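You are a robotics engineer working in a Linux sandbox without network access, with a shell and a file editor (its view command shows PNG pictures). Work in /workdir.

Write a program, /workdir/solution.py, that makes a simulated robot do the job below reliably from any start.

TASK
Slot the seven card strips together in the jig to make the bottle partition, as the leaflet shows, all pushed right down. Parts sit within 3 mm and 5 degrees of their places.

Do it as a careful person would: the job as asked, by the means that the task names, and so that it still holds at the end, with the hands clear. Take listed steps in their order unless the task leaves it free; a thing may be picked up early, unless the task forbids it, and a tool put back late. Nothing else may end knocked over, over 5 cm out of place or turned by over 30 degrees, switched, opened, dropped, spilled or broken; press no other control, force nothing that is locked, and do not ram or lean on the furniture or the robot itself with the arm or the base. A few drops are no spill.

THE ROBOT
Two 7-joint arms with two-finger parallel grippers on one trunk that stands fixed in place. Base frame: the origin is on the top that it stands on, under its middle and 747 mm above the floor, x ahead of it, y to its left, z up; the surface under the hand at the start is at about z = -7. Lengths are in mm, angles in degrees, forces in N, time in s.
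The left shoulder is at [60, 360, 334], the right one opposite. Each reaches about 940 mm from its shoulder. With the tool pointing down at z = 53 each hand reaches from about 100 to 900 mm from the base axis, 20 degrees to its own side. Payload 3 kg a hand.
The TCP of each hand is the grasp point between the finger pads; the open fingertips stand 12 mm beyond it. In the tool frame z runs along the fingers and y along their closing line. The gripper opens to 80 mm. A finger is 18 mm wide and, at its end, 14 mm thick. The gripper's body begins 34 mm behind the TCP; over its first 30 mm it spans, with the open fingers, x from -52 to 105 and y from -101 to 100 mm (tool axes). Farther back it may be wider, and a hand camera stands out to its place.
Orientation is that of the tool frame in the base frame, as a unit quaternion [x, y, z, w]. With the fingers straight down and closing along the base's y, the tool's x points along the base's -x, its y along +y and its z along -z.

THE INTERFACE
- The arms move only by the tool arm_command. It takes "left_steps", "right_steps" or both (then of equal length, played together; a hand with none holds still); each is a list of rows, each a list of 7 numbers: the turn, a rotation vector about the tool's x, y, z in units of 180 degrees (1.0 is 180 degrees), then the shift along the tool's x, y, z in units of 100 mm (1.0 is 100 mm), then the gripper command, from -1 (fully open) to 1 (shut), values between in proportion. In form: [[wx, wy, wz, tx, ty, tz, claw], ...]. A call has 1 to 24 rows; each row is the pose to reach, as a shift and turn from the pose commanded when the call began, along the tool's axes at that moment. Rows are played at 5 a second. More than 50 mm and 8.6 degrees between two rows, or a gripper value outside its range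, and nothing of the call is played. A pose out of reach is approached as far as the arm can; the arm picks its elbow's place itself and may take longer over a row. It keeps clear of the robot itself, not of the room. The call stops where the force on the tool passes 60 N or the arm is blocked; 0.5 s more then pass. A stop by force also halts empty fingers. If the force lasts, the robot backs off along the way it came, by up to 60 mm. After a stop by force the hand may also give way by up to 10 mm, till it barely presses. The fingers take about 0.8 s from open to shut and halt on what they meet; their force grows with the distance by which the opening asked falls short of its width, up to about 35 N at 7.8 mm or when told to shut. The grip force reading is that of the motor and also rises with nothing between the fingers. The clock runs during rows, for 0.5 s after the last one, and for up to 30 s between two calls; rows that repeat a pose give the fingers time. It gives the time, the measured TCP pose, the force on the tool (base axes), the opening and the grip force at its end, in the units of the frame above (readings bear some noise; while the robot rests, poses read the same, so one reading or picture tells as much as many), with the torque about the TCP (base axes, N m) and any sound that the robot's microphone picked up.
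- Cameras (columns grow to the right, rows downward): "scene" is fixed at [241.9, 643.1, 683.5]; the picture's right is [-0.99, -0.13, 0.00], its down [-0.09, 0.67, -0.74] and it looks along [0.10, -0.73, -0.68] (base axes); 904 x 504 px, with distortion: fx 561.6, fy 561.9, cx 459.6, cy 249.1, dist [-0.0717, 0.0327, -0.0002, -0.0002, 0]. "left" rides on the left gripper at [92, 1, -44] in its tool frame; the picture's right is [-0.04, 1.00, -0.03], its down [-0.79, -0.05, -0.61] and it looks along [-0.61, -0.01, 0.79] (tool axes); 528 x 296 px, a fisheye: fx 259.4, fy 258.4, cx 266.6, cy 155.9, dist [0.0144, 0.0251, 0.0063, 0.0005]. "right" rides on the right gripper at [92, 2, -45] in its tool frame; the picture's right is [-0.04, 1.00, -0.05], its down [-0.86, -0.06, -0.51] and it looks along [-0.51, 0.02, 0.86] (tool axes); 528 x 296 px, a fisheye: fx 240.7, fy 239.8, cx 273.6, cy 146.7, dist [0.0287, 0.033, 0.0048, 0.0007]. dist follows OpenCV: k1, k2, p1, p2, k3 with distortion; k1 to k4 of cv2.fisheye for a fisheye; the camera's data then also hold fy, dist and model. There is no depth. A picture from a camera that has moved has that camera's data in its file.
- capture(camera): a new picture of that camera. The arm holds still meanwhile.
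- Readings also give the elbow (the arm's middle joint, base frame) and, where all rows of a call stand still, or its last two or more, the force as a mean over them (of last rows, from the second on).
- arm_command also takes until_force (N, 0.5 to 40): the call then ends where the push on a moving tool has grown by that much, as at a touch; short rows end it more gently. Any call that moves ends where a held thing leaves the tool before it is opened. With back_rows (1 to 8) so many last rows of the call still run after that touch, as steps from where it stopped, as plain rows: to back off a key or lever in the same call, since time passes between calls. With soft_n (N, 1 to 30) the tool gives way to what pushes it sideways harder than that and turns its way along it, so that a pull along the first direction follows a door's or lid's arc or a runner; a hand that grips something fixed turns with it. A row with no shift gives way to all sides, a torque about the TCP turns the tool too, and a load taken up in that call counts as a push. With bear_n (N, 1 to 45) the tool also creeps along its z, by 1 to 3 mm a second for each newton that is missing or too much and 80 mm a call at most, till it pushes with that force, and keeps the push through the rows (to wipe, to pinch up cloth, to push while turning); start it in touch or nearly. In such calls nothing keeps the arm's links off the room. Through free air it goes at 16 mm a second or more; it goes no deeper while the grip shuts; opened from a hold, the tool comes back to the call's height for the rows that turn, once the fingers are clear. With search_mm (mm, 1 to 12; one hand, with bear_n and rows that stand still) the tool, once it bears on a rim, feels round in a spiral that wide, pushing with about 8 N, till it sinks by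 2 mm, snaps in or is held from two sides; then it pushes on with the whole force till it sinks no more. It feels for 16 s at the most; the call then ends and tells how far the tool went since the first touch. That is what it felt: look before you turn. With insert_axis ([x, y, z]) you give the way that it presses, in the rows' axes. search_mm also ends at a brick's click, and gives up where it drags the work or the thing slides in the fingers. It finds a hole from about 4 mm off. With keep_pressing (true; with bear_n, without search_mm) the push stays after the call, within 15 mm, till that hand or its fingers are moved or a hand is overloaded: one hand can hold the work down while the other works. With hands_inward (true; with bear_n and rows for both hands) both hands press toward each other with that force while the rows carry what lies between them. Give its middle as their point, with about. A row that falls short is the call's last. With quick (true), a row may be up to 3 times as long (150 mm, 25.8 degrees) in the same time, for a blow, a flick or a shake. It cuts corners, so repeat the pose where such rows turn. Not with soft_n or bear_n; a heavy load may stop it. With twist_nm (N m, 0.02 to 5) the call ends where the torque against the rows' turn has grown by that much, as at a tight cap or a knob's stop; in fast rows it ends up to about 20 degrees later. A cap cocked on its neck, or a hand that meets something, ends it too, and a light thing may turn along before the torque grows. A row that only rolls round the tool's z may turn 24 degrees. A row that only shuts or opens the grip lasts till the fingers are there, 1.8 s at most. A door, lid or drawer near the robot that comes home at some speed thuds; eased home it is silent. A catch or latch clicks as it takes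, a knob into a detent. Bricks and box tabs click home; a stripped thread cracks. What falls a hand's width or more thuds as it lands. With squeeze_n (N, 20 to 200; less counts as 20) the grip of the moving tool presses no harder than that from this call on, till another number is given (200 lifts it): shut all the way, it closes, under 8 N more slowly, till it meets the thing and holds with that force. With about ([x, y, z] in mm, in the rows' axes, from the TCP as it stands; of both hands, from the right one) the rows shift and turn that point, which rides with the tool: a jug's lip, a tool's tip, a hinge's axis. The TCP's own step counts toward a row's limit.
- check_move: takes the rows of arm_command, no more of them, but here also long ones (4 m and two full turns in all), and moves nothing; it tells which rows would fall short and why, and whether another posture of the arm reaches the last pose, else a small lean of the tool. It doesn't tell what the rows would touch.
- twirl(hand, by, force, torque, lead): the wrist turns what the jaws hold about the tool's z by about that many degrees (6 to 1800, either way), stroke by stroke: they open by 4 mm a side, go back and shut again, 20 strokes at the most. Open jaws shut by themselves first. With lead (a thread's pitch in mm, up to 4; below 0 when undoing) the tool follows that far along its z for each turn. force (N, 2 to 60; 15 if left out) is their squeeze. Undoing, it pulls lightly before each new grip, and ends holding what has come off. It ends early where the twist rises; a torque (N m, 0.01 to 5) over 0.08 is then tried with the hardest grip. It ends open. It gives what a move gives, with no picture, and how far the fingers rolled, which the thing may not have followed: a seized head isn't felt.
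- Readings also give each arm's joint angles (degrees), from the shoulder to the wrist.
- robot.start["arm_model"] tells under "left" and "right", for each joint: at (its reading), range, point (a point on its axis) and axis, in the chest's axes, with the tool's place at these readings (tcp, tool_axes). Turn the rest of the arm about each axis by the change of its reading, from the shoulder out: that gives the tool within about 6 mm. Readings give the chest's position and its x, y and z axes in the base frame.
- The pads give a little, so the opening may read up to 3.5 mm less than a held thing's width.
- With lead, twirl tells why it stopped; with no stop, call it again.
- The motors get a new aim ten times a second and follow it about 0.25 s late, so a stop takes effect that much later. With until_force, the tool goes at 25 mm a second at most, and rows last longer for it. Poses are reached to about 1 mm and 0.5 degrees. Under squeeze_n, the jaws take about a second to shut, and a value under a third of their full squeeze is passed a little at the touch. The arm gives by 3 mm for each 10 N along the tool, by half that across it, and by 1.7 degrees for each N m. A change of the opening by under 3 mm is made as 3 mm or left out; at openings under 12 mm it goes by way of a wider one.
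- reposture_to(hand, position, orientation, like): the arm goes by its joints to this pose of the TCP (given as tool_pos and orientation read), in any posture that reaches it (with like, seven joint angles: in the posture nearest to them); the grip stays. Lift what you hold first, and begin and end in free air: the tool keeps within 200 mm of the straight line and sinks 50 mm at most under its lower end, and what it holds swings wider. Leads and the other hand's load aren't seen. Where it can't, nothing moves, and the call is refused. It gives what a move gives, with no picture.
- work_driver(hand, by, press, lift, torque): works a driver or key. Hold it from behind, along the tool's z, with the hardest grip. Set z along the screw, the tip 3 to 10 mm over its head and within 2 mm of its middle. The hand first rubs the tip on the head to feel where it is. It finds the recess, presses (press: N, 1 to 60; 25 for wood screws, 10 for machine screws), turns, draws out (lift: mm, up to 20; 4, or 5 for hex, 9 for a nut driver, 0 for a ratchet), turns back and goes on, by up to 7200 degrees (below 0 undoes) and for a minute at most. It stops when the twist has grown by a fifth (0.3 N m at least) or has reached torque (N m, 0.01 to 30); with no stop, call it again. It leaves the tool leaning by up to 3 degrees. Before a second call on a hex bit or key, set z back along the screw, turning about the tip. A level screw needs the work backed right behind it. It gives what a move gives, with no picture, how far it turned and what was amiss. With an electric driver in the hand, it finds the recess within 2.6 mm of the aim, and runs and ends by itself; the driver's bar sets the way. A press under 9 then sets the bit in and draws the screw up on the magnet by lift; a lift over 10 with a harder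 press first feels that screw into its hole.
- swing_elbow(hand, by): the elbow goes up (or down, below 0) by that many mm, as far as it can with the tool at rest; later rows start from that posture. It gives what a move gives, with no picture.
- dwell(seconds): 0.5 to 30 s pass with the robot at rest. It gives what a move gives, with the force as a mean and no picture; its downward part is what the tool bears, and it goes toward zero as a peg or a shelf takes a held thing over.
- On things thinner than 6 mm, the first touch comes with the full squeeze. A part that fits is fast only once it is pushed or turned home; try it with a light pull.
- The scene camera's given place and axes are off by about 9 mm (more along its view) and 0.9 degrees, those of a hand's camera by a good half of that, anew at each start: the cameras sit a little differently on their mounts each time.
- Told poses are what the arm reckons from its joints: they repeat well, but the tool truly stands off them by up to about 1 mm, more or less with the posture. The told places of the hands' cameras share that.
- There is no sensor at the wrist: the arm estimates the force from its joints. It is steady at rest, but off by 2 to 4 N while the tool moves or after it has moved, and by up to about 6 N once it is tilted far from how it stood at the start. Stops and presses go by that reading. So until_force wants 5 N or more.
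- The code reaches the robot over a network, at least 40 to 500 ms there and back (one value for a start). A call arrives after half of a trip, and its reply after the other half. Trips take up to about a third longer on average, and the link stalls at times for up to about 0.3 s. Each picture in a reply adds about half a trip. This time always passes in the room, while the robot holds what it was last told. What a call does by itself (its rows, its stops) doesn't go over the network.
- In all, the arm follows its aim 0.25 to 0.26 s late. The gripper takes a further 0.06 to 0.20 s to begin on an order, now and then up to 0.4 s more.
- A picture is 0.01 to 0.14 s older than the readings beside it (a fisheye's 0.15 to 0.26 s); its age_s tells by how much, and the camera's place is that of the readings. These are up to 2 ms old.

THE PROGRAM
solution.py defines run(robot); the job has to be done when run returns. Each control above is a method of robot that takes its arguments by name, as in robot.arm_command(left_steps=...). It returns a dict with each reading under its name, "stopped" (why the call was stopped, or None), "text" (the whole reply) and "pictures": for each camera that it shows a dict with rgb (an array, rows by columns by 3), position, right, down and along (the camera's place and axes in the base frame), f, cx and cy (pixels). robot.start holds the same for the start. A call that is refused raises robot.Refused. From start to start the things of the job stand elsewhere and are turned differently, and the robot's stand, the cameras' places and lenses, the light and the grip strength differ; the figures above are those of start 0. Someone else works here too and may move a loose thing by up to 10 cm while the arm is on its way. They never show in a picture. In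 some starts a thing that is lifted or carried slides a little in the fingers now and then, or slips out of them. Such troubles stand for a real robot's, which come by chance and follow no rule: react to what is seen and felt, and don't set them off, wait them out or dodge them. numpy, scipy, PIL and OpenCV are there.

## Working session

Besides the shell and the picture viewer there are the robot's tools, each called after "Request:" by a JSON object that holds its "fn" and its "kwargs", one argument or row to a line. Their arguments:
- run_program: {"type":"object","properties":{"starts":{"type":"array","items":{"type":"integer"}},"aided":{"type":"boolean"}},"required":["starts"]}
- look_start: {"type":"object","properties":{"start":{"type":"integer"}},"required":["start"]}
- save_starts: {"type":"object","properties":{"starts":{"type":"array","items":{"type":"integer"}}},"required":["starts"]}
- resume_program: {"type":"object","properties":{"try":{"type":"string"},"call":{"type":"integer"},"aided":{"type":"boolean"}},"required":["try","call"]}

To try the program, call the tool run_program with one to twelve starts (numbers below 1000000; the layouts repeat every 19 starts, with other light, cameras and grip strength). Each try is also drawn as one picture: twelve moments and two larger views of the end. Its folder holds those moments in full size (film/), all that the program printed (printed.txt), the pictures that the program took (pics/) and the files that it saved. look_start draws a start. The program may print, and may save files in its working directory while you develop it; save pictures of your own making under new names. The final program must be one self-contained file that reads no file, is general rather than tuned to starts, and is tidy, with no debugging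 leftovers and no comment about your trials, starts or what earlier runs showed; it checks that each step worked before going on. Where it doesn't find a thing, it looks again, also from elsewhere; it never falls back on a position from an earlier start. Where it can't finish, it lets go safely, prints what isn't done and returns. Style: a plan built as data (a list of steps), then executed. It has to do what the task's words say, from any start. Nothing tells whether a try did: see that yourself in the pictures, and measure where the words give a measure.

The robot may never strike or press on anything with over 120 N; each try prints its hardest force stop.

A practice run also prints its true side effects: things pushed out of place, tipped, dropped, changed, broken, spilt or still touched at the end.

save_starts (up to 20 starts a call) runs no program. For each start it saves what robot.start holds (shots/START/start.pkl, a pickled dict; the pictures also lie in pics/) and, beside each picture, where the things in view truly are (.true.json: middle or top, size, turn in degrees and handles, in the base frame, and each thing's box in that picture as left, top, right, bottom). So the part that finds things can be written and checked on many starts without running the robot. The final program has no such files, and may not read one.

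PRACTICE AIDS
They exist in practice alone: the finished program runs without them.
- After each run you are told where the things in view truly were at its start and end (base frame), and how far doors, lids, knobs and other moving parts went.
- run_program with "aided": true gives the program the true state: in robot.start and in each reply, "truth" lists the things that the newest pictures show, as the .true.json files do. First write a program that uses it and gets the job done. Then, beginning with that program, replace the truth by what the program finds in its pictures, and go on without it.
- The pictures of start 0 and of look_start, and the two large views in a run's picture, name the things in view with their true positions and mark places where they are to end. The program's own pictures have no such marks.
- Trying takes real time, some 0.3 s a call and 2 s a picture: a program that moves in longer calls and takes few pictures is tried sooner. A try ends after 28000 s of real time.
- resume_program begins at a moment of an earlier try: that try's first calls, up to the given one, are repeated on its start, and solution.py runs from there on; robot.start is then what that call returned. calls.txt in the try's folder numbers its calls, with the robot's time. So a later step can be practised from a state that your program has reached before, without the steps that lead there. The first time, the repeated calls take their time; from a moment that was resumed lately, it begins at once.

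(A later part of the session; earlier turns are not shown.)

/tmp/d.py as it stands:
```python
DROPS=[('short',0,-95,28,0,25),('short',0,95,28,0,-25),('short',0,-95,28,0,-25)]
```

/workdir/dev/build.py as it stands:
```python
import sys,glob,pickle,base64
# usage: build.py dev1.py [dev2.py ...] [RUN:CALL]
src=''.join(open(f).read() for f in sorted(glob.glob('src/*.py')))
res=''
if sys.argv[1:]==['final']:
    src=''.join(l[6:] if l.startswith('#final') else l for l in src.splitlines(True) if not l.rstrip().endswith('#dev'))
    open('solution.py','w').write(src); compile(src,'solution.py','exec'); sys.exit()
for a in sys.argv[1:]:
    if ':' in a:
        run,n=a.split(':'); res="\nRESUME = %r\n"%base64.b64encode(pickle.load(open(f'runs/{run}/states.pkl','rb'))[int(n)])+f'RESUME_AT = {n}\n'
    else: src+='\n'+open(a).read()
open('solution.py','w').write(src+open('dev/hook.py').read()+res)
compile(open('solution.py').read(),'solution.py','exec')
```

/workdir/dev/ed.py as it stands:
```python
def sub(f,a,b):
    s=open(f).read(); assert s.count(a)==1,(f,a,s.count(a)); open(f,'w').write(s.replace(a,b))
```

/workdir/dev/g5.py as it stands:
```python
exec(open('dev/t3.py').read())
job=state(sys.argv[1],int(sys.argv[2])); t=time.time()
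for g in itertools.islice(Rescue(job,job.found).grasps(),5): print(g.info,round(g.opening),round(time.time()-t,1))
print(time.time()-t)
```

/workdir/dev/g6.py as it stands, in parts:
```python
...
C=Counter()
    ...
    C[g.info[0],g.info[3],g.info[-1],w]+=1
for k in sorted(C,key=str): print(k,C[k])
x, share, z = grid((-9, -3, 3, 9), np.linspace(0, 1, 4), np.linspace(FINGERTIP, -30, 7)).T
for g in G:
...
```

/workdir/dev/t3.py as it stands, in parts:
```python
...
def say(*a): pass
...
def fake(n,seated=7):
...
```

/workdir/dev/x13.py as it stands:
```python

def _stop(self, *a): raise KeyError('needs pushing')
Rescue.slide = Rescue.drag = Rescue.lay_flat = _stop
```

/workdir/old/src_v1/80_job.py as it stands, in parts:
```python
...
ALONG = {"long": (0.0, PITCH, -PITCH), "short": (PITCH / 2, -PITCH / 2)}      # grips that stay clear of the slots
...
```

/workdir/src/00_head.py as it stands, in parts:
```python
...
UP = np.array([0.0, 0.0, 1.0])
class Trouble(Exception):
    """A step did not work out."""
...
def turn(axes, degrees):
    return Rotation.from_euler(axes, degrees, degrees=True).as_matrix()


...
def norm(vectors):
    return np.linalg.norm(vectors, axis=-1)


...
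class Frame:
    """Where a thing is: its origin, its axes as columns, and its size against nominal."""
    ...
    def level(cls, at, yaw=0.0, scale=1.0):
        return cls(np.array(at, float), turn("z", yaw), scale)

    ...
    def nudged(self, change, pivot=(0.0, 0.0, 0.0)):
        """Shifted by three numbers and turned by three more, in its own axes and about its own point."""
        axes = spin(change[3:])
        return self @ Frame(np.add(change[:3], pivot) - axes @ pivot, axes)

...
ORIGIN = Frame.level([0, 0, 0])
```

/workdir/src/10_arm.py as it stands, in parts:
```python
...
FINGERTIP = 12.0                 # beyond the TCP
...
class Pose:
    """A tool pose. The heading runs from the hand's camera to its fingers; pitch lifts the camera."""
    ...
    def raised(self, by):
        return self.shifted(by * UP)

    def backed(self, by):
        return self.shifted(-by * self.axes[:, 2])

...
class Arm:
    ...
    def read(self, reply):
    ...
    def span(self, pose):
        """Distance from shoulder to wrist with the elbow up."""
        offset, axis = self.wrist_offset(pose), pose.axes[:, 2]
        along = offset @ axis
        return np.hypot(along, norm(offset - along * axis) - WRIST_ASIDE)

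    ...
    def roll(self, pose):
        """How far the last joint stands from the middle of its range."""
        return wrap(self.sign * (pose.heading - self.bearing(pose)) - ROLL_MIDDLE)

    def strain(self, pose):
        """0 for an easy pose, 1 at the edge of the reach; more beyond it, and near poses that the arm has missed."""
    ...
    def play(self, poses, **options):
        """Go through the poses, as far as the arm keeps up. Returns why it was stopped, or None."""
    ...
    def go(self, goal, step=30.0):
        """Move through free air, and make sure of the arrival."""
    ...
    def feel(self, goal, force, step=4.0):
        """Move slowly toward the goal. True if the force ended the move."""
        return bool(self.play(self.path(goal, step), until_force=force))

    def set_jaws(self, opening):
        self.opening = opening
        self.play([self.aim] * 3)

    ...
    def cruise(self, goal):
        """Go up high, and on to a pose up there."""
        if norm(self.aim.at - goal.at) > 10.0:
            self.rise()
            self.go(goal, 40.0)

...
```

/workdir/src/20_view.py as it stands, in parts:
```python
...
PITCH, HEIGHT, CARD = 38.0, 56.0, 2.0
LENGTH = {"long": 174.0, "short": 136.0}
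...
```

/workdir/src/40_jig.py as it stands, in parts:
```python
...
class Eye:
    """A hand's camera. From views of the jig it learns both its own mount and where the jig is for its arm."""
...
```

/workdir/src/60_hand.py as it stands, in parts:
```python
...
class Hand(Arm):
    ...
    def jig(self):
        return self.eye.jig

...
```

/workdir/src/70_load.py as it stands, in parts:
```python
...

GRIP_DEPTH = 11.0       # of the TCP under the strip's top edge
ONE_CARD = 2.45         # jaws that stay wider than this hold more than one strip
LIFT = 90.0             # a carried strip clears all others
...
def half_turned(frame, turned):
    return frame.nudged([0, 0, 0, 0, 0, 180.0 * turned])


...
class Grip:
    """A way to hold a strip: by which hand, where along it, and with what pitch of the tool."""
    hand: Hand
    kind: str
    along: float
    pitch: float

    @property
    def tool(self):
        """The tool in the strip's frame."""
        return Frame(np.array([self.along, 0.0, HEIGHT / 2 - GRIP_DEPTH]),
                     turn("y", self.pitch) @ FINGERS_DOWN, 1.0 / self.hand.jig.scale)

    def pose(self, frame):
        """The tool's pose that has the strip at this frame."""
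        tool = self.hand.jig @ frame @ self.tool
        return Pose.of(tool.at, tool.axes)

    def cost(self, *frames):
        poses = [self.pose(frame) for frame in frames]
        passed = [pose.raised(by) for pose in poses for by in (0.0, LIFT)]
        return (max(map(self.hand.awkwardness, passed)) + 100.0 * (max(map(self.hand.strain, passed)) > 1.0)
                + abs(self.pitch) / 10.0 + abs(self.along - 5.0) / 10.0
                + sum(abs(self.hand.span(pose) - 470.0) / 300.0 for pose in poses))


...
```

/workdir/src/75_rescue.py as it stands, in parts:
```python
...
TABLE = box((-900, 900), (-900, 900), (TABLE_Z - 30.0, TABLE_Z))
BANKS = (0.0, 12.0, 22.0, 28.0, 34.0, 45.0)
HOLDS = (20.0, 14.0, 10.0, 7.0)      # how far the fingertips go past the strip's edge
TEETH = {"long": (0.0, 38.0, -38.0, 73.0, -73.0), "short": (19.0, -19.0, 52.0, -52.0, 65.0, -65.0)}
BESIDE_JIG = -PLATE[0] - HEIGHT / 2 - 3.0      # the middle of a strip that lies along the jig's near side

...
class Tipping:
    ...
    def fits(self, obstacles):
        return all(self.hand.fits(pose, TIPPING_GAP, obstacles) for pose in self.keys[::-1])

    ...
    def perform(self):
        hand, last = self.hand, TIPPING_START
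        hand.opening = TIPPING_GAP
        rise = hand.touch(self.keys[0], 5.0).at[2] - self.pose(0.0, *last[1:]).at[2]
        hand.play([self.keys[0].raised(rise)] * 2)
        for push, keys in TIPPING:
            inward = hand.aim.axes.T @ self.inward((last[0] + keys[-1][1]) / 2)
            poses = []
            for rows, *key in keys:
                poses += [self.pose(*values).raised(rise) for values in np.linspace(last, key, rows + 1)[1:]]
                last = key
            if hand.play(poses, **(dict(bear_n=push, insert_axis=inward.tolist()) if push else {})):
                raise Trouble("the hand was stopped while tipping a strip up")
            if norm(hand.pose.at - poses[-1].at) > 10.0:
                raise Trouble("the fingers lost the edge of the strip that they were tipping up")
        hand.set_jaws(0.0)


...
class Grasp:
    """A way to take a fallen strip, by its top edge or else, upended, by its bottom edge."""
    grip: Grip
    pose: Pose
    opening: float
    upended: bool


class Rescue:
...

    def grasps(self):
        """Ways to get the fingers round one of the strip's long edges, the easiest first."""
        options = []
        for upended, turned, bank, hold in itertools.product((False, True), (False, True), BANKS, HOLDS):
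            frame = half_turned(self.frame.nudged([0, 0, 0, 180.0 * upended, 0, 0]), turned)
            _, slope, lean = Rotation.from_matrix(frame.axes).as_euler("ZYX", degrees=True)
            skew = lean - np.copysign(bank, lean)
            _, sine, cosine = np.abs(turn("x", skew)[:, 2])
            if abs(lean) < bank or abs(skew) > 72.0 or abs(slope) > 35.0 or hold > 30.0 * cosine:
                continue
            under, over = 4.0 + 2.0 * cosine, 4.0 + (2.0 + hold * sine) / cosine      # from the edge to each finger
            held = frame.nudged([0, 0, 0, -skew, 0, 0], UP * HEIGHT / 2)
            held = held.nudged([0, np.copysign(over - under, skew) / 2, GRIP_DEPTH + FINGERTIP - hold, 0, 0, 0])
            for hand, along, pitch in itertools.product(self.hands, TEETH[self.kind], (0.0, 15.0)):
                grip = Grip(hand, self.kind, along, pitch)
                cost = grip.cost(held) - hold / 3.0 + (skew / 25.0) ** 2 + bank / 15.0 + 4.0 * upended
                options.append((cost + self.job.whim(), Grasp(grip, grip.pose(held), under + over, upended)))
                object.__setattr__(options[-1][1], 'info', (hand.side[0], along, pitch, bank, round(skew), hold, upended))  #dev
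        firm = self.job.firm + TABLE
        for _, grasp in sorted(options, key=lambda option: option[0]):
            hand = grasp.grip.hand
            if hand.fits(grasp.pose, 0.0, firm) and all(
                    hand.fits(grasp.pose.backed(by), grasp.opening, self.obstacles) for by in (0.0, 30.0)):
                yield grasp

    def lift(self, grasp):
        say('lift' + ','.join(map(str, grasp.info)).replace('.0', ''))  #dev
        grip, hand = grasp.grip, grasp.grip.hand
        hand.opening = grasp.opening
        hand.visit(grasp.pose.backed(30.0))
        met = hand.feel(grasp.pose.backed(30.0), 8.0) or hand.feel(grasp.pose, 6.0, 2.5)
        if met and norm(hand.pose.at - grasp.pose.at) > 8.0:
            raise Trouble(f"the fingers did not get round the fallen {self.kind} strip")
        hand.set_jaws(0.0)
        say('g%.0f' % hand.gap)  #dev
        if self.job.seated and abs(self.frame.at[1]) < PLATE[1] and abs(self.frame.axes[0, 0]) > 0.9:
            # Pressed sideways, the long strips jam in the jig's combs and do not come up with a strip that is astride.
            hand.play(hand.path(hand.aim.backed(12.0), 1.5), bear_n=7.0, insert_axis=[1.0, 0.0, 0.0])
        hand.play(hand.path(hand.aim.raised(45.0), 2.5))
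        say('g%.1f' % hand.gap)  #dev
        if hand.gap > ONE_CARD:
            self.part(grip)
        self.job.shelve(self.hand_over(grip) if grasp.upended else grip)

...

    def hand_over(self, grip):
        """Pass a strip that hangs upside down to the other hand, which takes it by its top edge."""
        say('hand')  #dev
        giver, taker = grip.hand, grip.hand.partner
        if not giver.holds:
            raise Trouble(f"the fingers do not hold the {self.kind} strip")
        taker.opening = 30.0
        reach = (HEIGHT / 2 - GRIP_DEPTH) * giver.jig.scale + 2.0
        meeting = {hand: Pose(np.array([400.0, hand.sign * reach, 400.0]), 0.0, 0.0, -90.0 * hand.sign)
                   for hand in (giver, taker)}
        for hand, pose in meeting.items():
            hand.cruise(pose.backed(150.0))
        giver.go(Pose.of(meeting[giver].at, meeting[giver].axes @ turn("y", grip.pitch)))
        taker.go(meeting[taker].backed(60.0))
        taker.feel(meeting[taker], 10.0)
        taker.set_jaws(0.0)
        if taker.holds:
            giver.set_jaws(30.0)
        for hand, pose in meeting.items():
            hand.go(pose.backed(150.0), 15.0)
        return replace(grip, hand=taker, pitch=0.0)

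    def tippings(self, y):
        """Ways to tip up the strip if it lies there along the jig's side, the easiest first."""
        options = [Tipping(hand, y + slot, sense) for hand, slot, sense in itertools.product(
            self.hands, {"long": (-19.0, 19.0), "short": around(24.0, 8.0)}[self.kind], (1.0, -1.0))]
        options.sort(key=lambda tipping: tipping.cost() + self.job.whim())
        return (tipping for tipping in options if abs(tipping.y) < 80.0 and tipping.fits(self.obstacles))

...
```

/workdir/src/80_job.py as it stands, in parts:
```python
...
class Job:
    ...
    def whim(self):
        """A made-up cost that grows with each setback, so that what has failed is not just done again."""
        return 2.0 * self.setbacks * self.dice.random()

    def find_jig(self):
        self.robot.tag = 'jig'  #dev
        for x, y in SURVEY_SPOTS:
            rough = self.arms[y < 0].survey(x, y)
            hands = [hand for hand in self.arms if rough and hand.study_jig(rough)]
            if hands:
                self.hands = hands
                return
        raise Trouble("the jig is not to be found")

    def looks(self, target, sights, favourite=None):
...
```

Request:
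{"fn": "resume_program", "kwargs": {
  "try": "061_start126",
  "call": 173,
  "aided": true
}}

```text
start 126: the program ran to its end; ended at 373 s after 24 calls; force stops 0; side effects: none; picture: runs/068_start126/film.png
truly, at the start (base frame, mm): long strip middle [306.0, 235.0, 36.0], turned 0.0 degrees; long strip middle [306.0, 202.0, 36.0], turned 0.0 degrees; long strip middle [306.0, 168.0, 36.0], turned 0.0 degrees; short strip middle [308.0, -153.0, 36.0], turned 0.0 degrees; short strip middle [308.0, -186.0, 36.0], turned 0.0 degrees; short strip middle [309.0, -220.0, 36.0], turned 0.0 degrees; short strip middle [309.0, -254.0, 36.0], turned 0.0 degrees; spine cloth roll middle [534.0, 247.0, 13.0], turned 135.0 degrees; leaflet middle [563.0, -58.0, 138.0], turned -85.0 degrees; cut board pile middle [543.0, -409.0, 19.0], turned 39.0 degrees; green swatch middle [388.0, 343.0, 19.0], turned -90.0 degrees; spine cloth roll middle [392.0, -306.0, 13.0], turned -123.0 degrees; blue swatch middle [365.0, 417.0, 19.0], turned -95.0 degrees; orange swatch middle [398.0, 495.0, 19.0], turned -90.0 degrees; leaflet middle [582.0, 583.0, 138.0], turned -90.0 degrees; purple swatch middle [247.0, 343.0, 19.0], turned -95.0 degrees
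truly, at the end (base frame, mm): long strip middle [269.0, 1.0, 40.0], turned 90.0 degrees; long strip middle [307.0, 1.0, 40.0], turned 90.0 degrees; long strip middle [345.0, 1.0, 40.0], turned 91.0 degrees; short strip middle [308.0, -123.0, 30.0], turned 0.0 degrees; short strip middle [308.0, -186.0, 36.0], turned 0.0 degrees; short strip middle [309.0, -220.0, 36.0], turned 0.0 degrees; short strip middle [309.0, -254.0, 36.0], turned 0.0 degrees; leaflet middle [563.0, -58.0, 138.0], turned -85.0 degrees; spine cloth roll middle [392.0, -306.0, 13.0], turned -123.0 degrees; cut board pile middle [543.0, -409.0, 19.0], turned 39.0 degrees; spine cloth roll middle [534.0, 247.0, 13.0], turned 135.0 degrees
<0,-124,18 t105 y0 w35> b, place.frame.at, [], ROUNDS): return
           ~~~~~~^^^^^^^^^^^^^^^^^^^^^^^^^^^^^^^^^
  File "solution.py", line 1737, in rescue
    frame = Rescue(job, strip).act()
  File "solution.py", line 1267, in act
    return self.lift(grasp) if grasp else self.drag()
                                          ~~~~~~~~~^^
  File "solution.py", line 1717, in _stop
    def _stop(self, *a): raise KeyError('needs pushing')
                         ^^^^^^^^^^^^^^^^^^^^^^^^^^^^^^^
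KeyError: 'needs pushing'


END l-38,0,29/0 l0,0,29/0 l38,0,29/0 s1,-124,19/106 s0,-187,25/0 s1,-221,25/0 s1,-255,25/0
real 61 cpu 11
```

```bash
cd /workdir && python3 - <<'E'
exec(open('dev/ed.py').read())
f='src/75_rescue.py'
s=open(f).read()
a=s.index('    def grasps(self):'); b=s.index('        firm = self.job.firm + TABLE')
s=s[:a]+'''    def grasps(self):
        """Ways to get the fingers round one of the strip's edges, the easiest first."""
        options = []
        for side, turned, bank, hold in itertools.product(SIDES, (False, True), BANKS, HOLDS):
            frame = half_turned(self.frame, turned) @ side_up(self.kind, side)
            _, slope, lean = Rotation.from_matrix(frame.axes).as_euler("ZYX", degrees=True)
            skew = lean - np.copysign(bank, lean)
            _, sine, cosine = np.abs(turn("x", skew)[:, 2])
            if abs(lean) < bank or abs(skew) > 72.0 or abs(slope) > 35.0 or hold > 30.0 * cosine:
                continue
            under, over = 4.0 + 2.0 * cosine, 4.0 + (2.0 + hold * sine) / cosine      # from the edge to each finger
            held = frame.nudged([0, 0, 0, -skew, 0, 0], UP * HEIGHT / 2)
            held = held.nudged([0, np.copysign(over - under, skew) / 2, GRIP_DEPTH + FINGERTIP - hold, 0, 0, 0])
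            for hand, along, pitch in itertools.product(
                    self.hands, (0.0, 15.0, -15.0) if side % 180 else TEETH[self.kind], (0.0,) if side else (0.0, 15.0)):
                grip = Grip(hand, self.kind, along, pitch)
                cost = grip.cost(held) - hold / 3.0 + (skew / 25.0) ** 2 + bank / 15.0 + SIDES[side]
                options.append((cost + self.job.whim(), Grasp(grip, side, grip.pose(held), under + over)))
                object.__setattr__(options[-1][1], 'info', (hand.side[0], along, pitch, bank, round(skew), hold, side))  #dev
'''+s[b:]
a=s.index('    def hand_over(self, grip):'); b=s.index('    def tippings(self')
s=s[:a]+'''    def hand_over(self, grip, side):
        """Pass a strip that is held by another side from hand to hand, till it is held by its top edge."""
        if not side:
            return grip
        say('hand')  #dev
        giver, taker = grip.hand, grip.hand.partner
        if not giver.holds:
            raise Trouble(f"the fingers do not hold the {self.kind} strip")
        slant, pitch, next_side = HANDING[side]
        offer = Pose(MEETING + [0.0, 30.0 * giver.sign, 0.0], -90.0 * giver.sign, -slant)
        frame = taker.jig.inverse @ offer.frame @ (side_up(self.kind, side) @ grip.tool).inverse
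        frame = half_turned(frame @ side_up(self.kind, next_side), True)
        grip = max((Grip(taker, self.kind, along, pitch) for along in ALONG[self.kind]),
                   key=lambda grip: norm(grip.pose(frame).at - offer.at))
        poses = {giver: offer, taker: grip.pose(frame)}
        taker.opening = 30.0
        for hand, pose in poses.items():
            hand.cruise(pose.backed(120.0))
        giver.go(offer)
        taker.go(poses[taker].backed(50.0))
        taker.feel(poses[taker], 10.0)
        taker.set_jaws(0.0)
        if taker.holds:
            giver.set_jaws(30.0)
        for hand, pose in poses.items():
            hand.go(pose.backed(120.0), 15.0)
        return self.hand_over(grip, next_side)

'''+s[b:]
open(f,'w').write(s)
sub(f,'self.hand_over(grip) if grasp.upended else grip','self.hand_over(grip, grasp.side)')
sub(f,'''    """A way to take a fallen strip, by its top edge or else, upended, by its bottom edge."""
    grip: Grip
    pose: Pose
    opening: float
    upended: bool
''','''    """A way to take a fallen strip by one of its sides."""
    grip: Grip
    side: int
    pose: Pose
    opening: float


def side_up(kind, side):
    """In a strip's frame, the frame of a like strip that has its top edge where this one has the side."""
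    reach = (LENGTH[kind] - HEIGHT) / 2 if side % 180 else 0.0
    return ORIGIN.nudged([0, 0, 0, 0, side, 0]) @ Frame.level(reach * UP)
''')
sub(f,'BESIDE_JIG = ','''
# A strip's sides by their angle from the top edge, with the cost of taking it there. For handing it over from there:
# the slant of both tools, the pitch of the new grip and its side.
SIDES = {0: 0.0, 90: 4.0, 180: 4.0, 270: 6.0}
HANDING = {90: (45.0, 0.0, 180), 180: (80.0, 20.0, 0), 270: (45.0, 0.0, 0)}
MEETING = np.array([400.0, 0.0, 400.0])
BESIDE_JIG = ''')
sub(f,'90: 4.0, 180: 4.0, 270: 6.0','90: 6.0, 180: 4.0, 270: 4.0')
sub('src/80_job.py','''                self.hands = hands
''','''                self.hands = hands
                if len(hands) == 1:
                    hands[0].partner.eye = Eye(hands[0].jig)
''')
E
cat > dev/g7.py <<'E'
exec(open('dev/t3.py').read())
job=fake(12,3)
for giver in job.hands:
  for kind in LENGTH:
    for side in HANDING:
        taker=giver.partner; grip=Grip(giver,kind,0.0,0.0)
        slant, pitch, next_side = HANDING[side]
        offer = Pose(MEETING + [0.0, 30.0 * giver.sign, 0.0], -90.0 * giver.sign, -slant)
        frame = taker.jig.inverse @ offer.frame @ (side_up(kind, side) @ grip.tool).inverse
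        frame = half_turned(frame @ side_up(kind, next_side), True)
        g = max((Grip(taker, kind, along, pitch) for along in ALONG[kind]), key=lambda grip: norm(grip.pose(frame).at - offer.at))
        p=g.pose(frame); print(giver.side,kind,side,offer.at,p.at.round(),round(p.heading),round(p.pitch),round(p.bank),g.along,round(taker.strain(p),2),round(taker.span(p.backed(120))),round(taker.roll(p)))
E
python3 dev/g7.py; grep CHECKPOINT runs/068_start126/trace.txt; python3 dev/g5.py 068_start126 196;  python3 dev/g5.py 065_start126 254
```

```text
left long 90 [400.  30. 400.] [400. -63. 331.] 90 -45 0 -38.0 0.0 331 -21
left long 180 [400.  30. 400.] [400.   3. 357.] 90 -80 0 -38.0 0.0 264 -20
left long 270 [400.  30. 400.] [400. -63. 331.] 90 -45 0 -38.0 0.0 331 -21
left short 90 [400.  30. 400.] [400. -36. 358.] 90 -45 0 -19.0 0.0 351 -17
left short 180 [400.  30. 400.] [400.  -0. 375.] 90 -80 0 -19.0 0.0 268 -20
left short 270 [400.  30. 400.] [400. -36. 358.] 90 -45 0 -19.0 0.0 351 -17
right long 90 [400. -30. 400.] [400.  63. 331.] -90 -45 0 -38.0 0.0 331 -21
right long 180 [400. -30. 400.] [400.  -3. 357.] -90 -80 0 -38.0 0.0 264 -20
right long 270 [400. -30. 400.] [400.  63. 331.] -90 -45 0 -38.0 0.0 331 -21
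right short 90 [400. -30. 400.] [400.  36. 358.] -90 -45 0 -19.0 0.0 351 -17
right short 180 [400. -30. 400.] [400.   0. 375.] -90 -80 0 -19.0 0.0 268 -20
right short 270 [400. -30. 400.] [400.  36. 358.] -90 -45 0 -19.0 0.0 351 -17
   # CHECKPOINT 184 search
   # CHECKPOINT 196 found
1.308422327041626
('r', -15.0, 0.0, 28.0, -62, 7.0, 90) 27 1.4
('r', 0.0, 0.0, 28.0, -62, 7.0, 90) 27 1.4
('r', 15.0, 0.0, 28.0, -62, 7.0, 90) 27 1.4
1.6736464500427246
```

```bash
cd /workdir && python3 - <<'E'
s=open('dev/g6.py').read()
s=s[:s.index('x, share, z')].replace('for k in sorted(C,key=str): print(k,C[k])',"for side in SIDES: print(side,*['%s%d:%s'%(k[0],k[1],k[3]) for k in sorted(C,key=str) if k[2]==side])")
open('dev/g6.py','w').write(s)
E
python3 dev/g6.py 068_start126 196; python3 dev/g6.py 065_start126 254
```

```text
short [   0.03 -124.62   18.36] [ -0.03  -0.22 105.32] [('short', array([   0., -188.,   24.])), ('short', array([   0., -222.,   25.])), ('short', array([   0., -256.,   25.]))] [ -0.03 200.79  -0.03] [306.9    0.99  11.25] 0.2500990297647067
0 l34:firm l34:leaf l34:table l45:leaf l45:other l45:table r34:firm r34:leaf r34:near r34:table r45:leaf r45:near r45:table
90 l22:roll l28:roll l34:roll l45:roll l45:table r22:firm r22:leaf r22:near r22:obst r28:firm r28:leaf r28:near r34:firm r34:leaf r34:near r34:table r45:leaf r45:near r45:table
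180 l12:firm l12:leaf l22:firm l22:leaf l28:firm l28:leaf l34:firm l34:leaf l45:leaf l45:table r12:firm r12:leaf r22:firm r22:leaf r28:firm r28:leaf r34:firm r34:leaf r45:leaf r45:table
270 l22:firm l22:leaf l22:obst l28:firm l28:leaf l28:obst l34:firm l34:leaf l34:table l45:leaf l45:table r22:roll r28:roll r34:roll r45:roll
short [  1.89 192.01  11.5 ] [ 4.75 -0.4  90.23] [('short', array([   0., -188.,   24.])), ('short', array([  -0., -222.,   24.])), ('short', array([   0., -256.,   25.]))] [ -0.03 200.79  -0.03] [306.9    0.99  11.25] 0.2500990297647067
0 l22:firm l22:leaf l28:firm l28:leaf l34:leaf l34:table l45:leaf l45:table r22:firm r22:leaf r28:firm r28:leaf r34:leaf r34:table r45:leaf r45:table
90 l22:roll l28:roll l34:roll l45:roll r22:firm r22:leaf r28:firm r28:leaf r28:None r34:leaf r34:table r45:leaf r45:table
180 l22:firm l22:leaf l22:near l22:others l28:firm l28:leaf l28:near l28:others l34:leaf l34:near l34:table l45:leaf l45:near l45:table r22:firm r22:leaf r22:others r28:firm r28:leaf r28:others r34:leaf r34:table r45:far r45:leaf r45:table
270 l22:leaf l22:near l28:leaf l28:near l34:leaf l34:near l45:leaf l45:near r22:roll r28:roll r34:roll r45:roll
```

```bash
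cd /workdir && echo "DROPS=[]" > /tmp/d.py; python3 dev/build.py dev/x13.py dev/x14.py /tmp/d.py 065_start126:254
```

```text
(no output)
```

Request:
{"fn": "resume_program", "kwargs": {
  "try": "065_start126",
  "call": 254,
  "aided": true
}}

```text
start 126: the program ran to its end; ended at 534 s after 15 calls; force stops 0; side effects: none; picture: runs/069_start126/film.png
truly, at the start (base frame, mm): long strip middle [306.0, 235.0, 36.0], turned 0.0 degrees; long strip middle [306.0, 202.0, 36.0], turned 0.0 degrees; long strip middle [306.0, 168.0, 36.0], turned 0.0 degrees; short strip middle [308.0, -153.0, 36.0], turned 0.0 degrees; short strip middle [308.0, -186.0, 36.0], turned 0.0 degrees; short strip middle [309.0, -220.0, 36.0], turned 0.0 degrees; short strip middle [309.0, -254.0, 36.0], turned 0.0 degrees; spine cloth roll middle [534.0, 247.0, 13.0], turned 135.0 degrees; leaflet middle [563.0, -58.0, 138.0], turned -85.0 degrees; cut board pile middle [543.0, -409.0, 19.0], turned 39.0 degrees; green swatch middle [388.0, 343.0, 19.0], turned -90.0 degrees; spine cloth roll middle [392.0, -306.0, 13.0], turned -123.0 degrees; blue swatch middle [365.0, 417.0, 19.0], turned -95.0 degrees; orange swatch middle [398.0, 495.0, 19.0], turned -90.0 degrees; leaflet middle [582.0, 583.0, 138.0], turned -90.0 degrees; purple swatch middle [247.0, 343.0, 19.0], turned -95.0 degrees
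truly, at the end (base frame, mm): long strip middle [269.0, 1.0, 40.0], turned 90.0 degrees; long strip middle [307.0, 1.0, 40.0], turned 90.0 degrees; long strip middle [345.0, 1.0, 40.0], turned 90.0 degrees; short strip middle [306.0, 238.0, 9.0], turned -89.0 degrees; short strip middle [308.0, -186.0, 36.0], turned 0.0 degrees; short strip middle [309.0, -220.0, 36.0], turned 0.0 degrees; short strip middle [309.0, -254.0, 36.0], turned 0.0 degrees; purple swatch middle [247.0, 343.0, 19.0], turned -95.0 degrees; green swatch middle [388.0, 343.0, 19.0], turned -90.0 degrees; spine cloth roll middle [534.0, 247.0, 13.0], turned 135.0 degrees; blue swatch middle [365.0, 417.0, 19.0], turned -95.0 degrees; cream swatch middle [212.0, 418.0, 19.0], turned -90.0 degrees; orange swatch middle [398.0, 495.0, 19.0], turned -90.0 degrees; red swatch middle [261.0, 495.0, 19.0], turned -89.0 degrees; leaflet middle [563.0, -58.0, 138.0], turned -85.0 degrees; leaflet middle [582.0, 583.0, 138.0], turned -90.0 degrees
liftr,-15,0,28,-62,7,90 g14 g4.2 part hand ())
          ~~~~~~~~~~~~~~~~~~~~~~~~~~~~~~~~~~~~~~~^^
  File "solution.py", line 1279, in act
    return self.lift(grasp) if grasp else self.drag()
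           ~~~~~~~~~^^^^^^^
  File "solution.py", line 1329, in lift
    self.job.shelve(self.hand_over(grip, grasp.side))
                    ~~~~~~~~~~~~~~^^^^^^^^^^^^^^^^^^
  File "solution.py", line 1352, in hand_over
    raise Trouble(f"the fingers do not hold the {self.kind} strip")
<run_path>.Trouble: the fingers do not hold the short strip


END l-38,0,29/0 l0,0,29/0 l38,0,29/0 s0,237,-2/90 s0,-187,25/0 s1,-221,25/0 s1,-255,25/0
real 48 cpu 1
```

```bash
cd /workdir && cut -c1-190 runs/069_start126/trace.txt | head -12
```

```text
255 t497 arm r [-73.8 170.1 120.9] h94.8 p-0.4 b-28.1 F[-1.9 -0.4 -0.1] g26.2 NEWl[-38.2 -0.3 28.2] y89 t0 NEWl[-0.2 -0.5 28.2] y89 t0 NEWl[37.8 -0.7 28.2] y89 t0 NEWs[1.8 191.5 11.2] y4 t90
256 t502 arm r [-73.8 170.0 45.8] h94.9 p-0.3 b-27.9 F[-3.7 -0.7 0.4] g26.2 until=8.0  
257 t505 arm r [-59.6 170.8 19.0] h94.9 p-0.3 b-27.9 F[-3.3 -0.9 0.7] g26.2 until=6.0  
258 t511 arm r [-59.7 171.4 20.9] h94.8 p-0.3 b-28.6 F[-3.6 -1.1 3.9] g13.6   
259 t516 arm r [-58.9 171.0 64.3] h94.6 p-0.3 b-28.3 F[-1.9 0.3 -1.3] g4.2 NEWs[3.8 192.5 30.2] y4 t91   
260 t518 arm r [-59.6 171.3 144.4] h94.9 p-0.3 b-27.9 F[-1.4 -1.1 -1.3] g0.7 NEWs[-24.2 189.6 76.2] y4 t90   
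261 t522 arm r [-14.5 166.1 144.6] h0.1 p-0.0 b0.1 F[-1.2 -0.8 0.6] g0.7 NEWs[0.7 162.5 67.2] y85 t90   
262 t523 arm r [-14.6 166.2 144.6] h0.1 p-0.0 b0.1 F[-1.3 -0.8 0.6] g0.7   
263 t524 arm r [-14.7 167.4 141.5] h0.1 p-0.0 b0.1 F[-1.5 -1.4 0.9] g0.7 NEWs[0.7 164.5 64.2] y85 t90 until=8.0 STOP  the force on the tool changed by as muc 
264 t527 arm r [-15.2 166.7 141.7] h0.1 p-0.1 b-0.0 F[-0.4 -0.2 4.0] g0.7   
265 t528 arm r [-15.1 167.5 141.5] h0.2 p-0.1 b0.2 F[0.7 -0.3 1.7] g0.7 until=8.0 STOP  the force on the tool changed by as muc 
266 t530 arm r [-14.7 166.2 141.3] h0.2 p0.3 b0.1 F[-0.0 -0.8 -0.6] g13.8 NEWs[-0.3 167.5 64.2] y89 t90   
```

```bash
cd /workdir && python3 - <<'E'
exec(open('dev/ed.py').read())
f='src/75_rescue.py'
sub(f,'/ 2, GRIP_DEPTH + FINGERTIP - hold, 0, 0, 0])','/ 2, 0, 0, 0, 0])')
sub(f,'grip = Grip(hand, self.kind, along, pitch)','grip = Grip(hand, self.kind, along, pitch, hold - FINGERTIP)')
sub(f,'hand.aim.raised(45.0), 2.5','hand.aim.raised(LENGTH[self.kind] if grasp.side % 180 else HEIGHT), 2.5')
sub(f,'        if hand.gap > ONE_CARD:\n            self.part','        if hand.gap > ONE_CARD and not grasp.side:\n            self.part')
f='src/70_load.py'
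sub(f,'''where along it, and with what pitch of the tool."""''','''where along it, with what pitch of the tool, and how deep."""''')
sub(f,'''    pitch: float

''','''    pitch: float
    depth: float = 11.0      # of the TCP under the strip's top edge

''')
sub(f,'HEIGHT / 2 - GRIP_DEPTH','HEIGHT / 2 - self.depth')
sub(f,'GRIP_DEPTH = 11.0       # of the TCP under the strip\'s top edge\n','')
E
grep -n GRIP_DEPTH src/*; python3 dev/build.py dev/x13.py dev/x14.py /tmp/d.py 065_start126:254
```

```text
(no output)
```

Request:
{"fn": "resume_program", "kwargs": {
  "try": "065_start126",
  "call": 254,
  "aided": true
}}

```text
start 126: the program ran to its end; ended at 522 s after 8 calls; force stops 0; side effects: none; picture: runs/070_start126/film.png
truly, at the start (base frame, mm): long strip middle [306.0, 235.0, 36.0], turned 0.0 degrees; long strip middle [306.0, 202.0, 36.0], turned 0.0 degrees; long strip middle [306.0, 168.0, 36.0], turned 0.0 degrees; short strip middle [308.0, -153.0, 36.0], turned 0.0 degrees; short strip middle [308.0, -186.0, 36.0], turned 0.0 degrees; short strip middle [309.0, -220.0, 36.0], turned 0.0 degrees; short strip middle [309.0, -254.0, 36.0], turned 0.0 degrees; spine cloth roll middle [534.0, 247.0, 13.0], turned 135.0 degrees; leaflet middle [563.0, -58.0, 138.0], turned -85.0 degrees; cut board pile middle [543.0, -409.0, 19.0], turned 39.0 degrees; green swatch middle [388.0, 343.0, 19.0], turned -90.0 degrees; spine cloth roll middle [392.0, -306.0, 13.0], turned -123.0 degrees; blue swatch middle [365.0, 417.0, 19.0], turned -95.0 degrees; orange swatch middle [398.0, 495.0, 19.0], turned -90.0 degrees; leaflet middle [582.0, 583.0, 138.0], turned -90.0 degrees; purple swatch middle [247.0, 343.0, 19.0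], turned -95.0 degrees
truly, at the end (base frame, mm): long strip middle [269.0, 1.0, 40.0], turned 90.0 degrees; long strip middle [307.0, 1.0, 40.0], turned 90.0 degrees; long strip middle [345.0, 1.0, 40.0], turned 90.0 degrees; short strip middle [324.0, 195.0, 23.0], turned 11.0 degrees; purple swatch middle [247.0, 343.0, 19.0], turned -95.0 degrees; green swatch middle [388.0, 343.0, 19.0], turned -90.0 degrees; cream swatch middle [212.0, 418.0, 19.0], turned -90.0 degrees; blue swatch middle [365.0, 417.0, 19.0], turned -95.0 degrees; spine cloth roll middle [534.0, 247.0, 13.0], turned 135.0 degrees; red swatch middle [261.0, 495.0, 19.0], turned -89.0 degrees; orange swatch middle [398.0, 495.0, 19.0], turned -90.0 degrees; leaflet middle [582.0, 583.0, 138.0], turned -90.0 degrees; title cover middle [204.0, 668.0, 19.0], turned -90.0 degrees; leaflet middle [563.0, -58.0, 138.0], turned -85.0 degrees; binding nut middle [133.0, 534.0, 5.0], turned 84.0 degrees
liftr,-15,0,28,-62,7,90 g13 g0.0 hand ())
          ~~~~~~~~~~~~~~~~~~~~~~~~~~~~~~~~~~~~~~~^^
  File "solution.py", line 1279, in act
    return self.lift(grasp) if grasp else self.drag()
           ~~~~~~~~~^^^^^^^
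  File "solution.py", line 1329, in lift
    self.job.shelve(self.hand_over(grip, grasp.side))
                    ~~~~~~~~~~~~~~^^^^^^^^^^^^^^^^^^
  File "solution.py", line 1352, in hand_over
    raise Trouble(f"the fingers do not hold the {self.kind} strip")
<run_path>.Trouble: the fingers do not hold the short strip


END l-38,0,29/0 l0,0,29/0 l38,0,29/0 s18,194,12/90 s0,-187,25/0 s1,-221,25/0 s1,-255,25/0
real 33 cpu 2
```

```bash
cd /workdir && cut -c1-190 runs/070_start126/trace.txt | sed -n 3,8p
```

```text
257 t505 arm r [-59.2 171.3 19.7] h94.7 p-0.3 b-27.7 F[-3.6 -1.5 0.5] g26.2 until=6.0  
258 t511 arm r [-59.8 172.0 21.1] h94.6 p-0.2 b-28.6 F[-3.7 -1.6 4.8] g12.9   
259 t516 arm r [-58.9 171.2 69.1] h94.6 p-0.3 b-28.2 F[-2.5 0.2 -1.9] g3.2 NEWs[3.8 192.5 32.2] y5 t91   
260 t521 arm r [-59.7 171.0 118.5] h94.7 p-0.2 b-27.9 F[-2.6 -0.1 -1.3] g0.0 NEWs[4.8 192.5 49.2] y5 t87   
261 t521 arm r [-59.3 171.2 118.1] h94.7 p-0.2 b-27.9 F[-1.9 -0.9 -1.7] g0.0 NEWs[17.8 193.4 11.2] y10 t90  STOP  the held thing left the tool; the comma 
```

```bash
cd /workdir && python3 - <<'E'
exec(open('dev/ed.py').read())
f='src/75_rescue.py'
sub(f,'hand.fits(grasp.pose, 0.0, firm)','hand.fits(grasp.pose, grasp.opening - 12.0, firm)')
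sub(f,'(20.0, 14.0, 10.0, 7.0)     ','(20.0, 15.0, 12.0, 10.0, 8.0)')
sub(f,'''        hand.set_jaws(0.0)
        say('g%.0f' ''','''        hand.set_jaws(0.0, 1)
        say('g%.0f' ''')
sub(f,'else HEIGHT), 2.5','else HEIGHT), 5.0')
sub('src/10_arm.py','''opening):
        self.opening = opening
        self.play([self.aim] * 3)''','''opening, rows=3):
        self.opening = opening
        self.play([self.aim] * rows)''')
E
python3 dev/g5.py 065_start126 254; python3 dev/build.py dev/x13.py dev/x14.py /tmp/d.py 065_start126:254
```

```text
('r', 0.0, 0.0, 28.0, -62, 10.0, 90) 32 1.7
('r', -15.0, 0.0, 28.0, -62, 10.0, 90) 32 1.7
('r', -15.0, 0.0, 28.0, -62, 8.0, 90) 29 1.7
('r', 0.0, 0.0, 28.0, -62, 8.0, 90) 29 1.7
('r', 15.0, 0.0, 28.0, -62, 12.0, 90) 36 1.8
1.7618017196655273
```

Request:
{"fn": "resume_program", "kwargs": {
  "try": "065_start126",
  "call": 254,
  "aided": true
}}

```text
start 126: the program ran to its end; ended at 592 s after 38 calls; force stops 0; side effects: the hand isn't clear of part short; picture: runs/071_start126/film.png
truly, at the start (base frame, mm): long strip middle [306.0, 235.0, 36.0], turned 0.0 degrees; long strip middle [306.0, 202.0, 36.0], turned 0.0 degrees; long strip middle [306.0, 168.0, 36.0], turned 0.0 degrees; short strip middle [308.0, -153.0, 36.0], turned 0.0 degrees; short strip middle [308.0, -186.0, 36.0], turned 0.0 degrees; short strip middle [309.0, -220.0, 36.0], turned 0.0 degrees; short strip middle [309.0, -254.0, 36.0], turned 0.0 degrees; spine cloth roll middle [534.0, 247.0, 13.0], turned 135.0 degrees; leaflet middle [563.0, -58.0, 138.0], turned -85.0 degrees; cut board pile middle [543.0, -409.0, 19.0], turned 39.0 degrees; green swatch middle [388.0, 343.0, 19.0], turned -90.0 degrees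; spine cloth roll middle [392.0, -306.0, 13.0], turned -123.0 degrees; blue swatch middle [365.0, 417.0, 19.0], turned -95.0 degrees; orange swatch middle [398.0, 495.0, 19.0], turned -90.0 degrees; leaflet middle [582.0, 583.0, 138.0], turned -90.0 degrees; purple swatch middle [247.0, 343.0, 19.0], turned -95.0 degrees
truly, at the end (base frame, mm): long strip middle [269.0, 1.0, 40.0], turned 90.0 degrees; long strip middle [307.0, 1.0, 40.0], turned 90.0 degrees; long strip middle [345.0, 1.0, 40.0], turned 90.0 degrees; short strip middle [299.0, -153.0, 36.0], turned 180.0 degrees; short strip middle [308.0, -186.0, 36.0], turned 0.0 degrees; short strip middle [309.0, -220.0, 36.0], turned 0.0 degrees; short strip middle [309.0, -254.0, 36.0], turned 0.0 degrees; spine cloth roll middle [392.0, -306.0, 13.0], turned -123.0 degrees; leaflet middle [563.0, -58.0, 138.0], turned -85.0 degrees; cut board pile middle [543.0, -409.0, 19.0], turned 39.0 degrees; orange swatch middle [398.0, 495.0, 19.0], turned -90.0 degrees; red swatch middle [261.0, 495.0, 19.0], turned -89.0 degrees; leaflet middle [582.0, 583.0, 138.0], turned -90.0 degrees; title cover middle [204.0, 668.0, 19.0], turned -90.0 degrees; blue swatch middle [365.0, 417.0, 19.0], turned -95.0 degrees; cream swatch middle [212.0, 418.0, 19.0], turned -90.0 degrees
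liftr,0,0,28,-62,10,90 g19 g1.0 hand hand None

END l-38,0,29/0 l0,0,29/0 l38,0,29/0 s-9,-154,25/0 s0,-187,25/0 s1,-221,25/0 s1,-255,25/0
real 158 cpu 2
```

```bash
cd /workdir && cut -c1-170 runs/071_start126/trace.txt | sed -n 3,40p
```

```text
257 t506 arm r [-56.1 186.8 17.9] h94.7 p-0.2 b-27.9 F[-3.6 -0.6 0.8] g32.1 until=6.0  
258 t511 arm r [-57.2 187.6 20.4] h94.8 p-0.2 b-28.9 F[-4.1 -0.3 4.8] g19.2   
259 t516 arm r [-58.6 186.5 116.2] h94.8 p-0.1 b-28.1 F[-3.9 1.8 -1.1] g2.2 NEWs[-7.2 190.5 59.2] y4 t90   
260 t518 arm r [-56.4 186.4 154.3] h94.7 p-0.2 b-27.9 F[-2.8 -0.5 -1.4] g1.0 NEWs[-17.2 189.6 86.2] y4 t90   
261 t520 arm r [-56.3 185.6 338.0] h94.7 p-0.2 b-27.9 F[-1.6 -0.1 -0.9] g1.0 NEWs[-17.2 188.6 270.2] y4 t90   
262 t523 arm r [93.2 -117.3 472.0] h89.6 p-45.0 b0.1 F[-1.3 -0.7 -0.5] g1.0 NEWs[95.5 -62.0 416.2] y86 t135   
263 t527 arm l [94.2 127.4 421.6] h-90.4 p-44.9 b0.0 F[-0.1 2.7 -0.8] g30.4   
264 t529 arm r [93.2 -32.1 387.2] h89.7 p-45.2 b0.1 F[0.7 0.1 -0.6] g1.0 NEWs[95.0 23.0 331.2] y87 t135   
265 t530 arm l [94.0 78.7 372.6] h-90.3 p-44.9 b0.0 F[0.0 2.5 0.0] g30.4   
266 t534 arm l [92.8 43.1 337.4] h-90.3 p-44.9 b0.0 F[-0.4 3.8 1.3] g30.4 until=10.0  
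267 t536 arm l [93.3 43.3 337.4] h-90.1 p-44.8 b-0.1 F[0.4 3.3 1.1] g2.0 in[19.7 -0.1 -4.6] t135   
268 t537 arm r [93.0 -32.3 387.2] h89.7 p-45.0 b0.2 F[1.1 0.3 -0.6] g29.9 NEWs[93.0 23.0 332.2] y89 t135   
269 t540 arm r [92.3 -117.2 473.1] h89.7 p-45.0 b0.2 F[0.6 2.4 0.1] g29.9   
270 t543 arm l [93.6 128.3 422.6] h-90.4 p-44.9 b0.0 F[-0.2 2.8 -1.4] g2.0 in[20.7 0.1 -4.8] t135   
271 t545 arm l [94.1 146.2 409.4] h-90.0 p-80.0 b-0.4 F[-0.6 3.4 -1.0] g2.0 in[18.6 -0.5 7.4] t100   
272 t547 arm r [92.9 -129.7 440.7] h88.8 p-80.2 b1.1 F[-2.3 -1.0 -0.5] g29.9 NEWs[93.5 127.0 416.2] y90 t100   
273 t549 arm l [93.2 28.4 388.4] h-90.0 p-80.0 b-0.4 F[0.3 4.2 0.4] g2.0 in[18.8 -0.1 7.4] t100   
274 t550 arm r [92.3 -61.2 427.7] h89.2 p-80.1 b0.8 F[-0.7 -0.8 0.1] g29.9 NEWs[92.9 9.0 395.2] y90 t100   
275 t554 arm r [92.9 -11.9 419.3] h88.9 p-80.1 b1.1 F[-2.8 -1.8 0.2] g29.9 until=10.0  
276 t555 arm r [92.6 -12.0 419.3] h88.3 p-80.1 b1.2 F[-3.5 -1.4 0.1] g2.0 in[21.0 0.3 -24.1] t100   
277 t557 arm l [93.3 28.3 388.3] h-90.3 p-80.0 b-0.1 F[0.3 3.5 0.0] g29.9   
278 t560 arm l [93.6 146.9 410.0] h-90.3 p-79.9 b-0.0 F[-0.5 2.8 -2.1] g29.9   
279 t562 arm r [92.6 -130.7 440.3] h91.7 p-80.2 b-2.0 F[-1.1 0.5 0.3] g2.0 in[20.7 -1.3 -24.1] t100   
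280 t564 arm r [92.6 -130.4 440.3] h92.1 p-80.2 b-2.3 F[-1.0 0.5 0.3] g2.0 in[20.4 -1.4 -24.1] t100   
281 t568 arm l [30.9 590.3 338.3] h-0.0 p0.0 b0.0 F[-0.3 0.5 -0.3] g29.9 NEWs[93.6 -109.4 416.8] y87 t100   
282 t573 arm r [18.9 -153.9 338.5] h0.0 p19.9 b-0.2 F[0.7 0.1 1.0] g2.0 in[-26.8 0.4 -15.3] t0   
283 t574 arm r [18.9 -154.0 338.5] h0.1 p19.8 b-0.2 F[0.6 -0.1 1.2] g2.0 in[-26.8 -0.4 -15.3] t0   
284 t576 arm r [18.2 -154.1 144.6] h-0.4 p19.9 b-0.1 F[1.2 0.1 1.5] g2.0 in[-27.2 -0.6 -15.4] t0   
285 t578 arm r [18.3 -154.1 144.8] h-0.4 p19.9 b-0.1 F[1.2 0.2 1.6] g2.0 in[-27.3 -0.6 -15.6] t0   
286 t582 arm r [18.9 -155.1 65.8] h0.2 p19.9 b-0.0 F[-0.4 0.3 0.9] g2.0 in[-27.9 -0.3 -15.6] t0 until=8.0  
287 t583 arm r [18.6 -154.5 61.1] h0.2 p20.0 b-0.0 F[0.8 0.1 2.4] g2.0 in[-27.6 0.1 -15.9] t0 until=8.0  
288 t586 arm r [18.4 -154.4 39.8] h0.1 p19.9 b-0.2 F[-0.1 -1.0 0.8] g2.0 in[-27.4 0.0 -15.6] t0 until=8.0 STOP  the force on the tool changed by as muc 
289 t589 arm r [18.8 -154.6 39.7] h-0.2 p19.9 b0.4 F[-1.0 0.3 4.3] g2.0 in[-27.8 0.0 -15.5] t0   
290 t590 arm r [18.9 -154.7 39.7] h-0.3 p20.0 b0.3 F[-0.6 0.8 1.5] g2.0 in[-27.9 0.1 -15.5] t0 until=8.0 STOP  the force on the tool changed by as muc 
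291 t592 arm r [17.7 -154.9 39.9] h-0.3 p20.0 b0.3 F[-1.1 -0.1 -0.2] g13.9 NEWs[-9.0 -154.5 24.2] y0 t0   
```

```bash
cd /workdir && cat dev/slips.py | head -30; grep -h '# <' runs/05[0-9]*/trace.txt runs/06[0-2]*/trace.txt | cut -c5-45 | tr '\n' ' ' | cut -c1-2500; ls runs/058_start50 runs/058_start52; grep CHECKPOINT runs/058_start50/trace.txt | tail -5
```

```text
import sys,re
for run in sys.argv[1:]:
    L=open(f'runs/{run}/trace.txt').read().split('\n'); prev=None; t0=0;z0=0; grips=0
    for l in L:
        m=re.match(r'(\d+) t(\d+) arm . \[(\S+) (\S+) (\S+)\].* g(\S+)( in\[(\S+) (\S+) (\S+)\] t(\d+))?',l)
        if not m: continue
        if 'held thing left' in l: print(run,m[1],'grip#',grips,'DROP dt',int(m[2])-t0,'at',m[3],m[4],m[5],' '.join(re.findall(r'NEW\S+ \S+ \S+ \S+ \S+',l))); prev=None; continue
        if m[7]:
            cur=[float(m[8]),float(m[9]),float(m[10]),int(m[11])]
            if prev is None: t0=int(m[2]); grips+=float(m[6])>1
            elif float(m[6])>.2 and (abs(cur[0]-prev[0])>2.2 or prev[2]-cur[2]>1.8 or abs(cur[3]-prev[3])>2): print(run,m[1],'grip#',grips,'slide dt',int(m[2])-t0,'at',m[3],m[4],m[5],'g',m[6],prev,cur)
            prev=cur
        else: prev=None
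 <-4,2,84 t170 y-89 w8 TRUE 0,0,28 t0>  <0,0,28 t2 y-89 w9>  <-3,19,67 t1 y0 w15>  <0,0,29 t0 y-89 w16>  <38,0,28 t0 y-90 w18>  <-43,58,19 t92 y-105 w31>  <-114,64,-10 t89 y-87 w43>  <-114,64,-11 t90 y-87 w43>  <-114,64,-11 t91 y-87 w30>  <-114,64,-11 t89 y-87 w40>  <-114,64,-11 t90 y-87 w43>  <-114,64,-10 t89 y-87 w40>  <-114,64,-11 t90 y-87 w44>  <-114,64,-10 t89 y-87 w41>  <-114,64,-11 t90 y-87 w43>  <-114,64,-10 t89 y-87 w40>  <-114,64,-11 t90 y-87 w44>  <-114,64,-11 t89 y-87 w41>  <-114,64,-11 t90 y-87 w42>  <-114,64,-11 t89 y-87 w41>  <-114,64,-11 t90 y-87 w43>  <-114,64,-10 t89 y-87 w40>  <-114,64,-11 t90 y-87 w43>  <-114,64,-10 t89 y-87 w41>  <-114,64,-11 t90 y-87 w43>  <-114,64,-10 t89 y-87 w40>  <-114,64,-11 t90 y-87 w43>  <-114,64,-11 t88 y-87 w42>  <-114,64,-11 t90 y-87 w43>  <-114,64,-10 t89 y-87 w41>  <-114,64,-11 t90 y-87 w43>  <-114,64,-10 t89 y-87 w41>  <-114,64,-11 t90 y-87 w43>  <-114,64,-10 t89 y-87 w41>  <-114,64,-11 t90 y-87 w44>  <-114,64,-11 t89 y-87 w41>  <-114,64,-11 t90 y-87 w43>  <-114,64,-11 t89 y-87 w41>  <-114,64,-11 t90 y-87 w44>  <-114,64,-10 t89 y-87 w40>  <-114,64,-11 t90 y-87 w43>  <-114,64,-10 t89 y-87 w42>  <-114,64,-11 t90 y-87 w44>  <-114,64,-10 t88 y-87 w41>  <-114,64,-11 t90 y-87 w43>  <-114,64,-10 t89 y-87 w41>  <-114,64,-11 t90 y-87 w43>  <-114,64,-10 t89 y-87 w41>  <-114,64,-11 t90 y-87 w43>  <-114,64,-10 t89 y-87 w41>  <-114,64,-11 t90 y-87 w43>  <-114,64,-10 t89 y-88 w40>  <-114,64,-11 t90 y-87 w43>  <-114,64,-10 t89 y-87 w40>  <-114,64,-11 t90 y-87 w43>  <-114,64,-10 t88 y-87 w42>  <-114,64,-11 t90 y-87 w43>  <-114,64,-11 t89 y-87 w41>  <-114,64,-11 t90 y-87 w43>  <-114,64,-11 t88 y-87 w41>  <-114,64,-11 t90 y-87 w44>  <-114,64,-11 t88 y-87 w41>  <-114,64,-11 t90 y-87 w44>  <-114,64,-11 t88 y-87 w41>  <-114,64,-11 t90 y-87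 w43>  <-114,64,-10 t89 y-87 w41>  <-114,64,-11 t90 y-87 w43>  <-114,64,-11 t89 y-87 w40>  <-114,64,-11 t90 y-87 w43>  <-114,64,-11 t89 y-88 w41>  <-114,64,-11 t90 y-87 w43>  <-114,64,-11 t88 y-87 w41>  <-114,64,-11 t90 y-87 w43>  <-114,64,-11 t89 y-87 w41>  <-114,64,-11 t90 y-87 w44>  <-114,64,-11 t89 y-87 w41>  <-114,64,-11 t90 y-87 w43>  <-114,64,-11 t88 y-87 w41>  <-114,64,-11 t90 y-87 w43>  <-114,64,-11 t89 y-87 w42>  <-114,64,-11 t90 y-87 w43>  <-114,64,-10 t88 y-87 w41>  <-114,64,-11 t90 y-87 w42>  <-114,64,-11 t89 y-88 w41>  <-114,64,-11 t90 y-87 w44>  <-114,64,-11 t89 y-87 w41>  <-114,64,-11 t90 y-87 w43>  <-114,64,-11 t89 y-87 w40>  <-114,64,-10 t90 y-87 w44>  <-114,64,-10 t89 y-87
runs/058_start50:
calls.txt
cases.pkl
film
film.png
log.pkl
pics
printed.txt
solution.py
states.pkl
trace.txt

runs/058_start52:
calls.txt
cases.pkl
film
film.png
log.pkl
pics
printed.txt
solution.py
states.pkl
trace.txt
   # CHECKPOINT 4439 search
   # CHECKPOINT 4464 search
   # CHECKPOINT 4489 search
   # CHECKPOINT 4514 search
   # CHECKPOINT 4539 search
```

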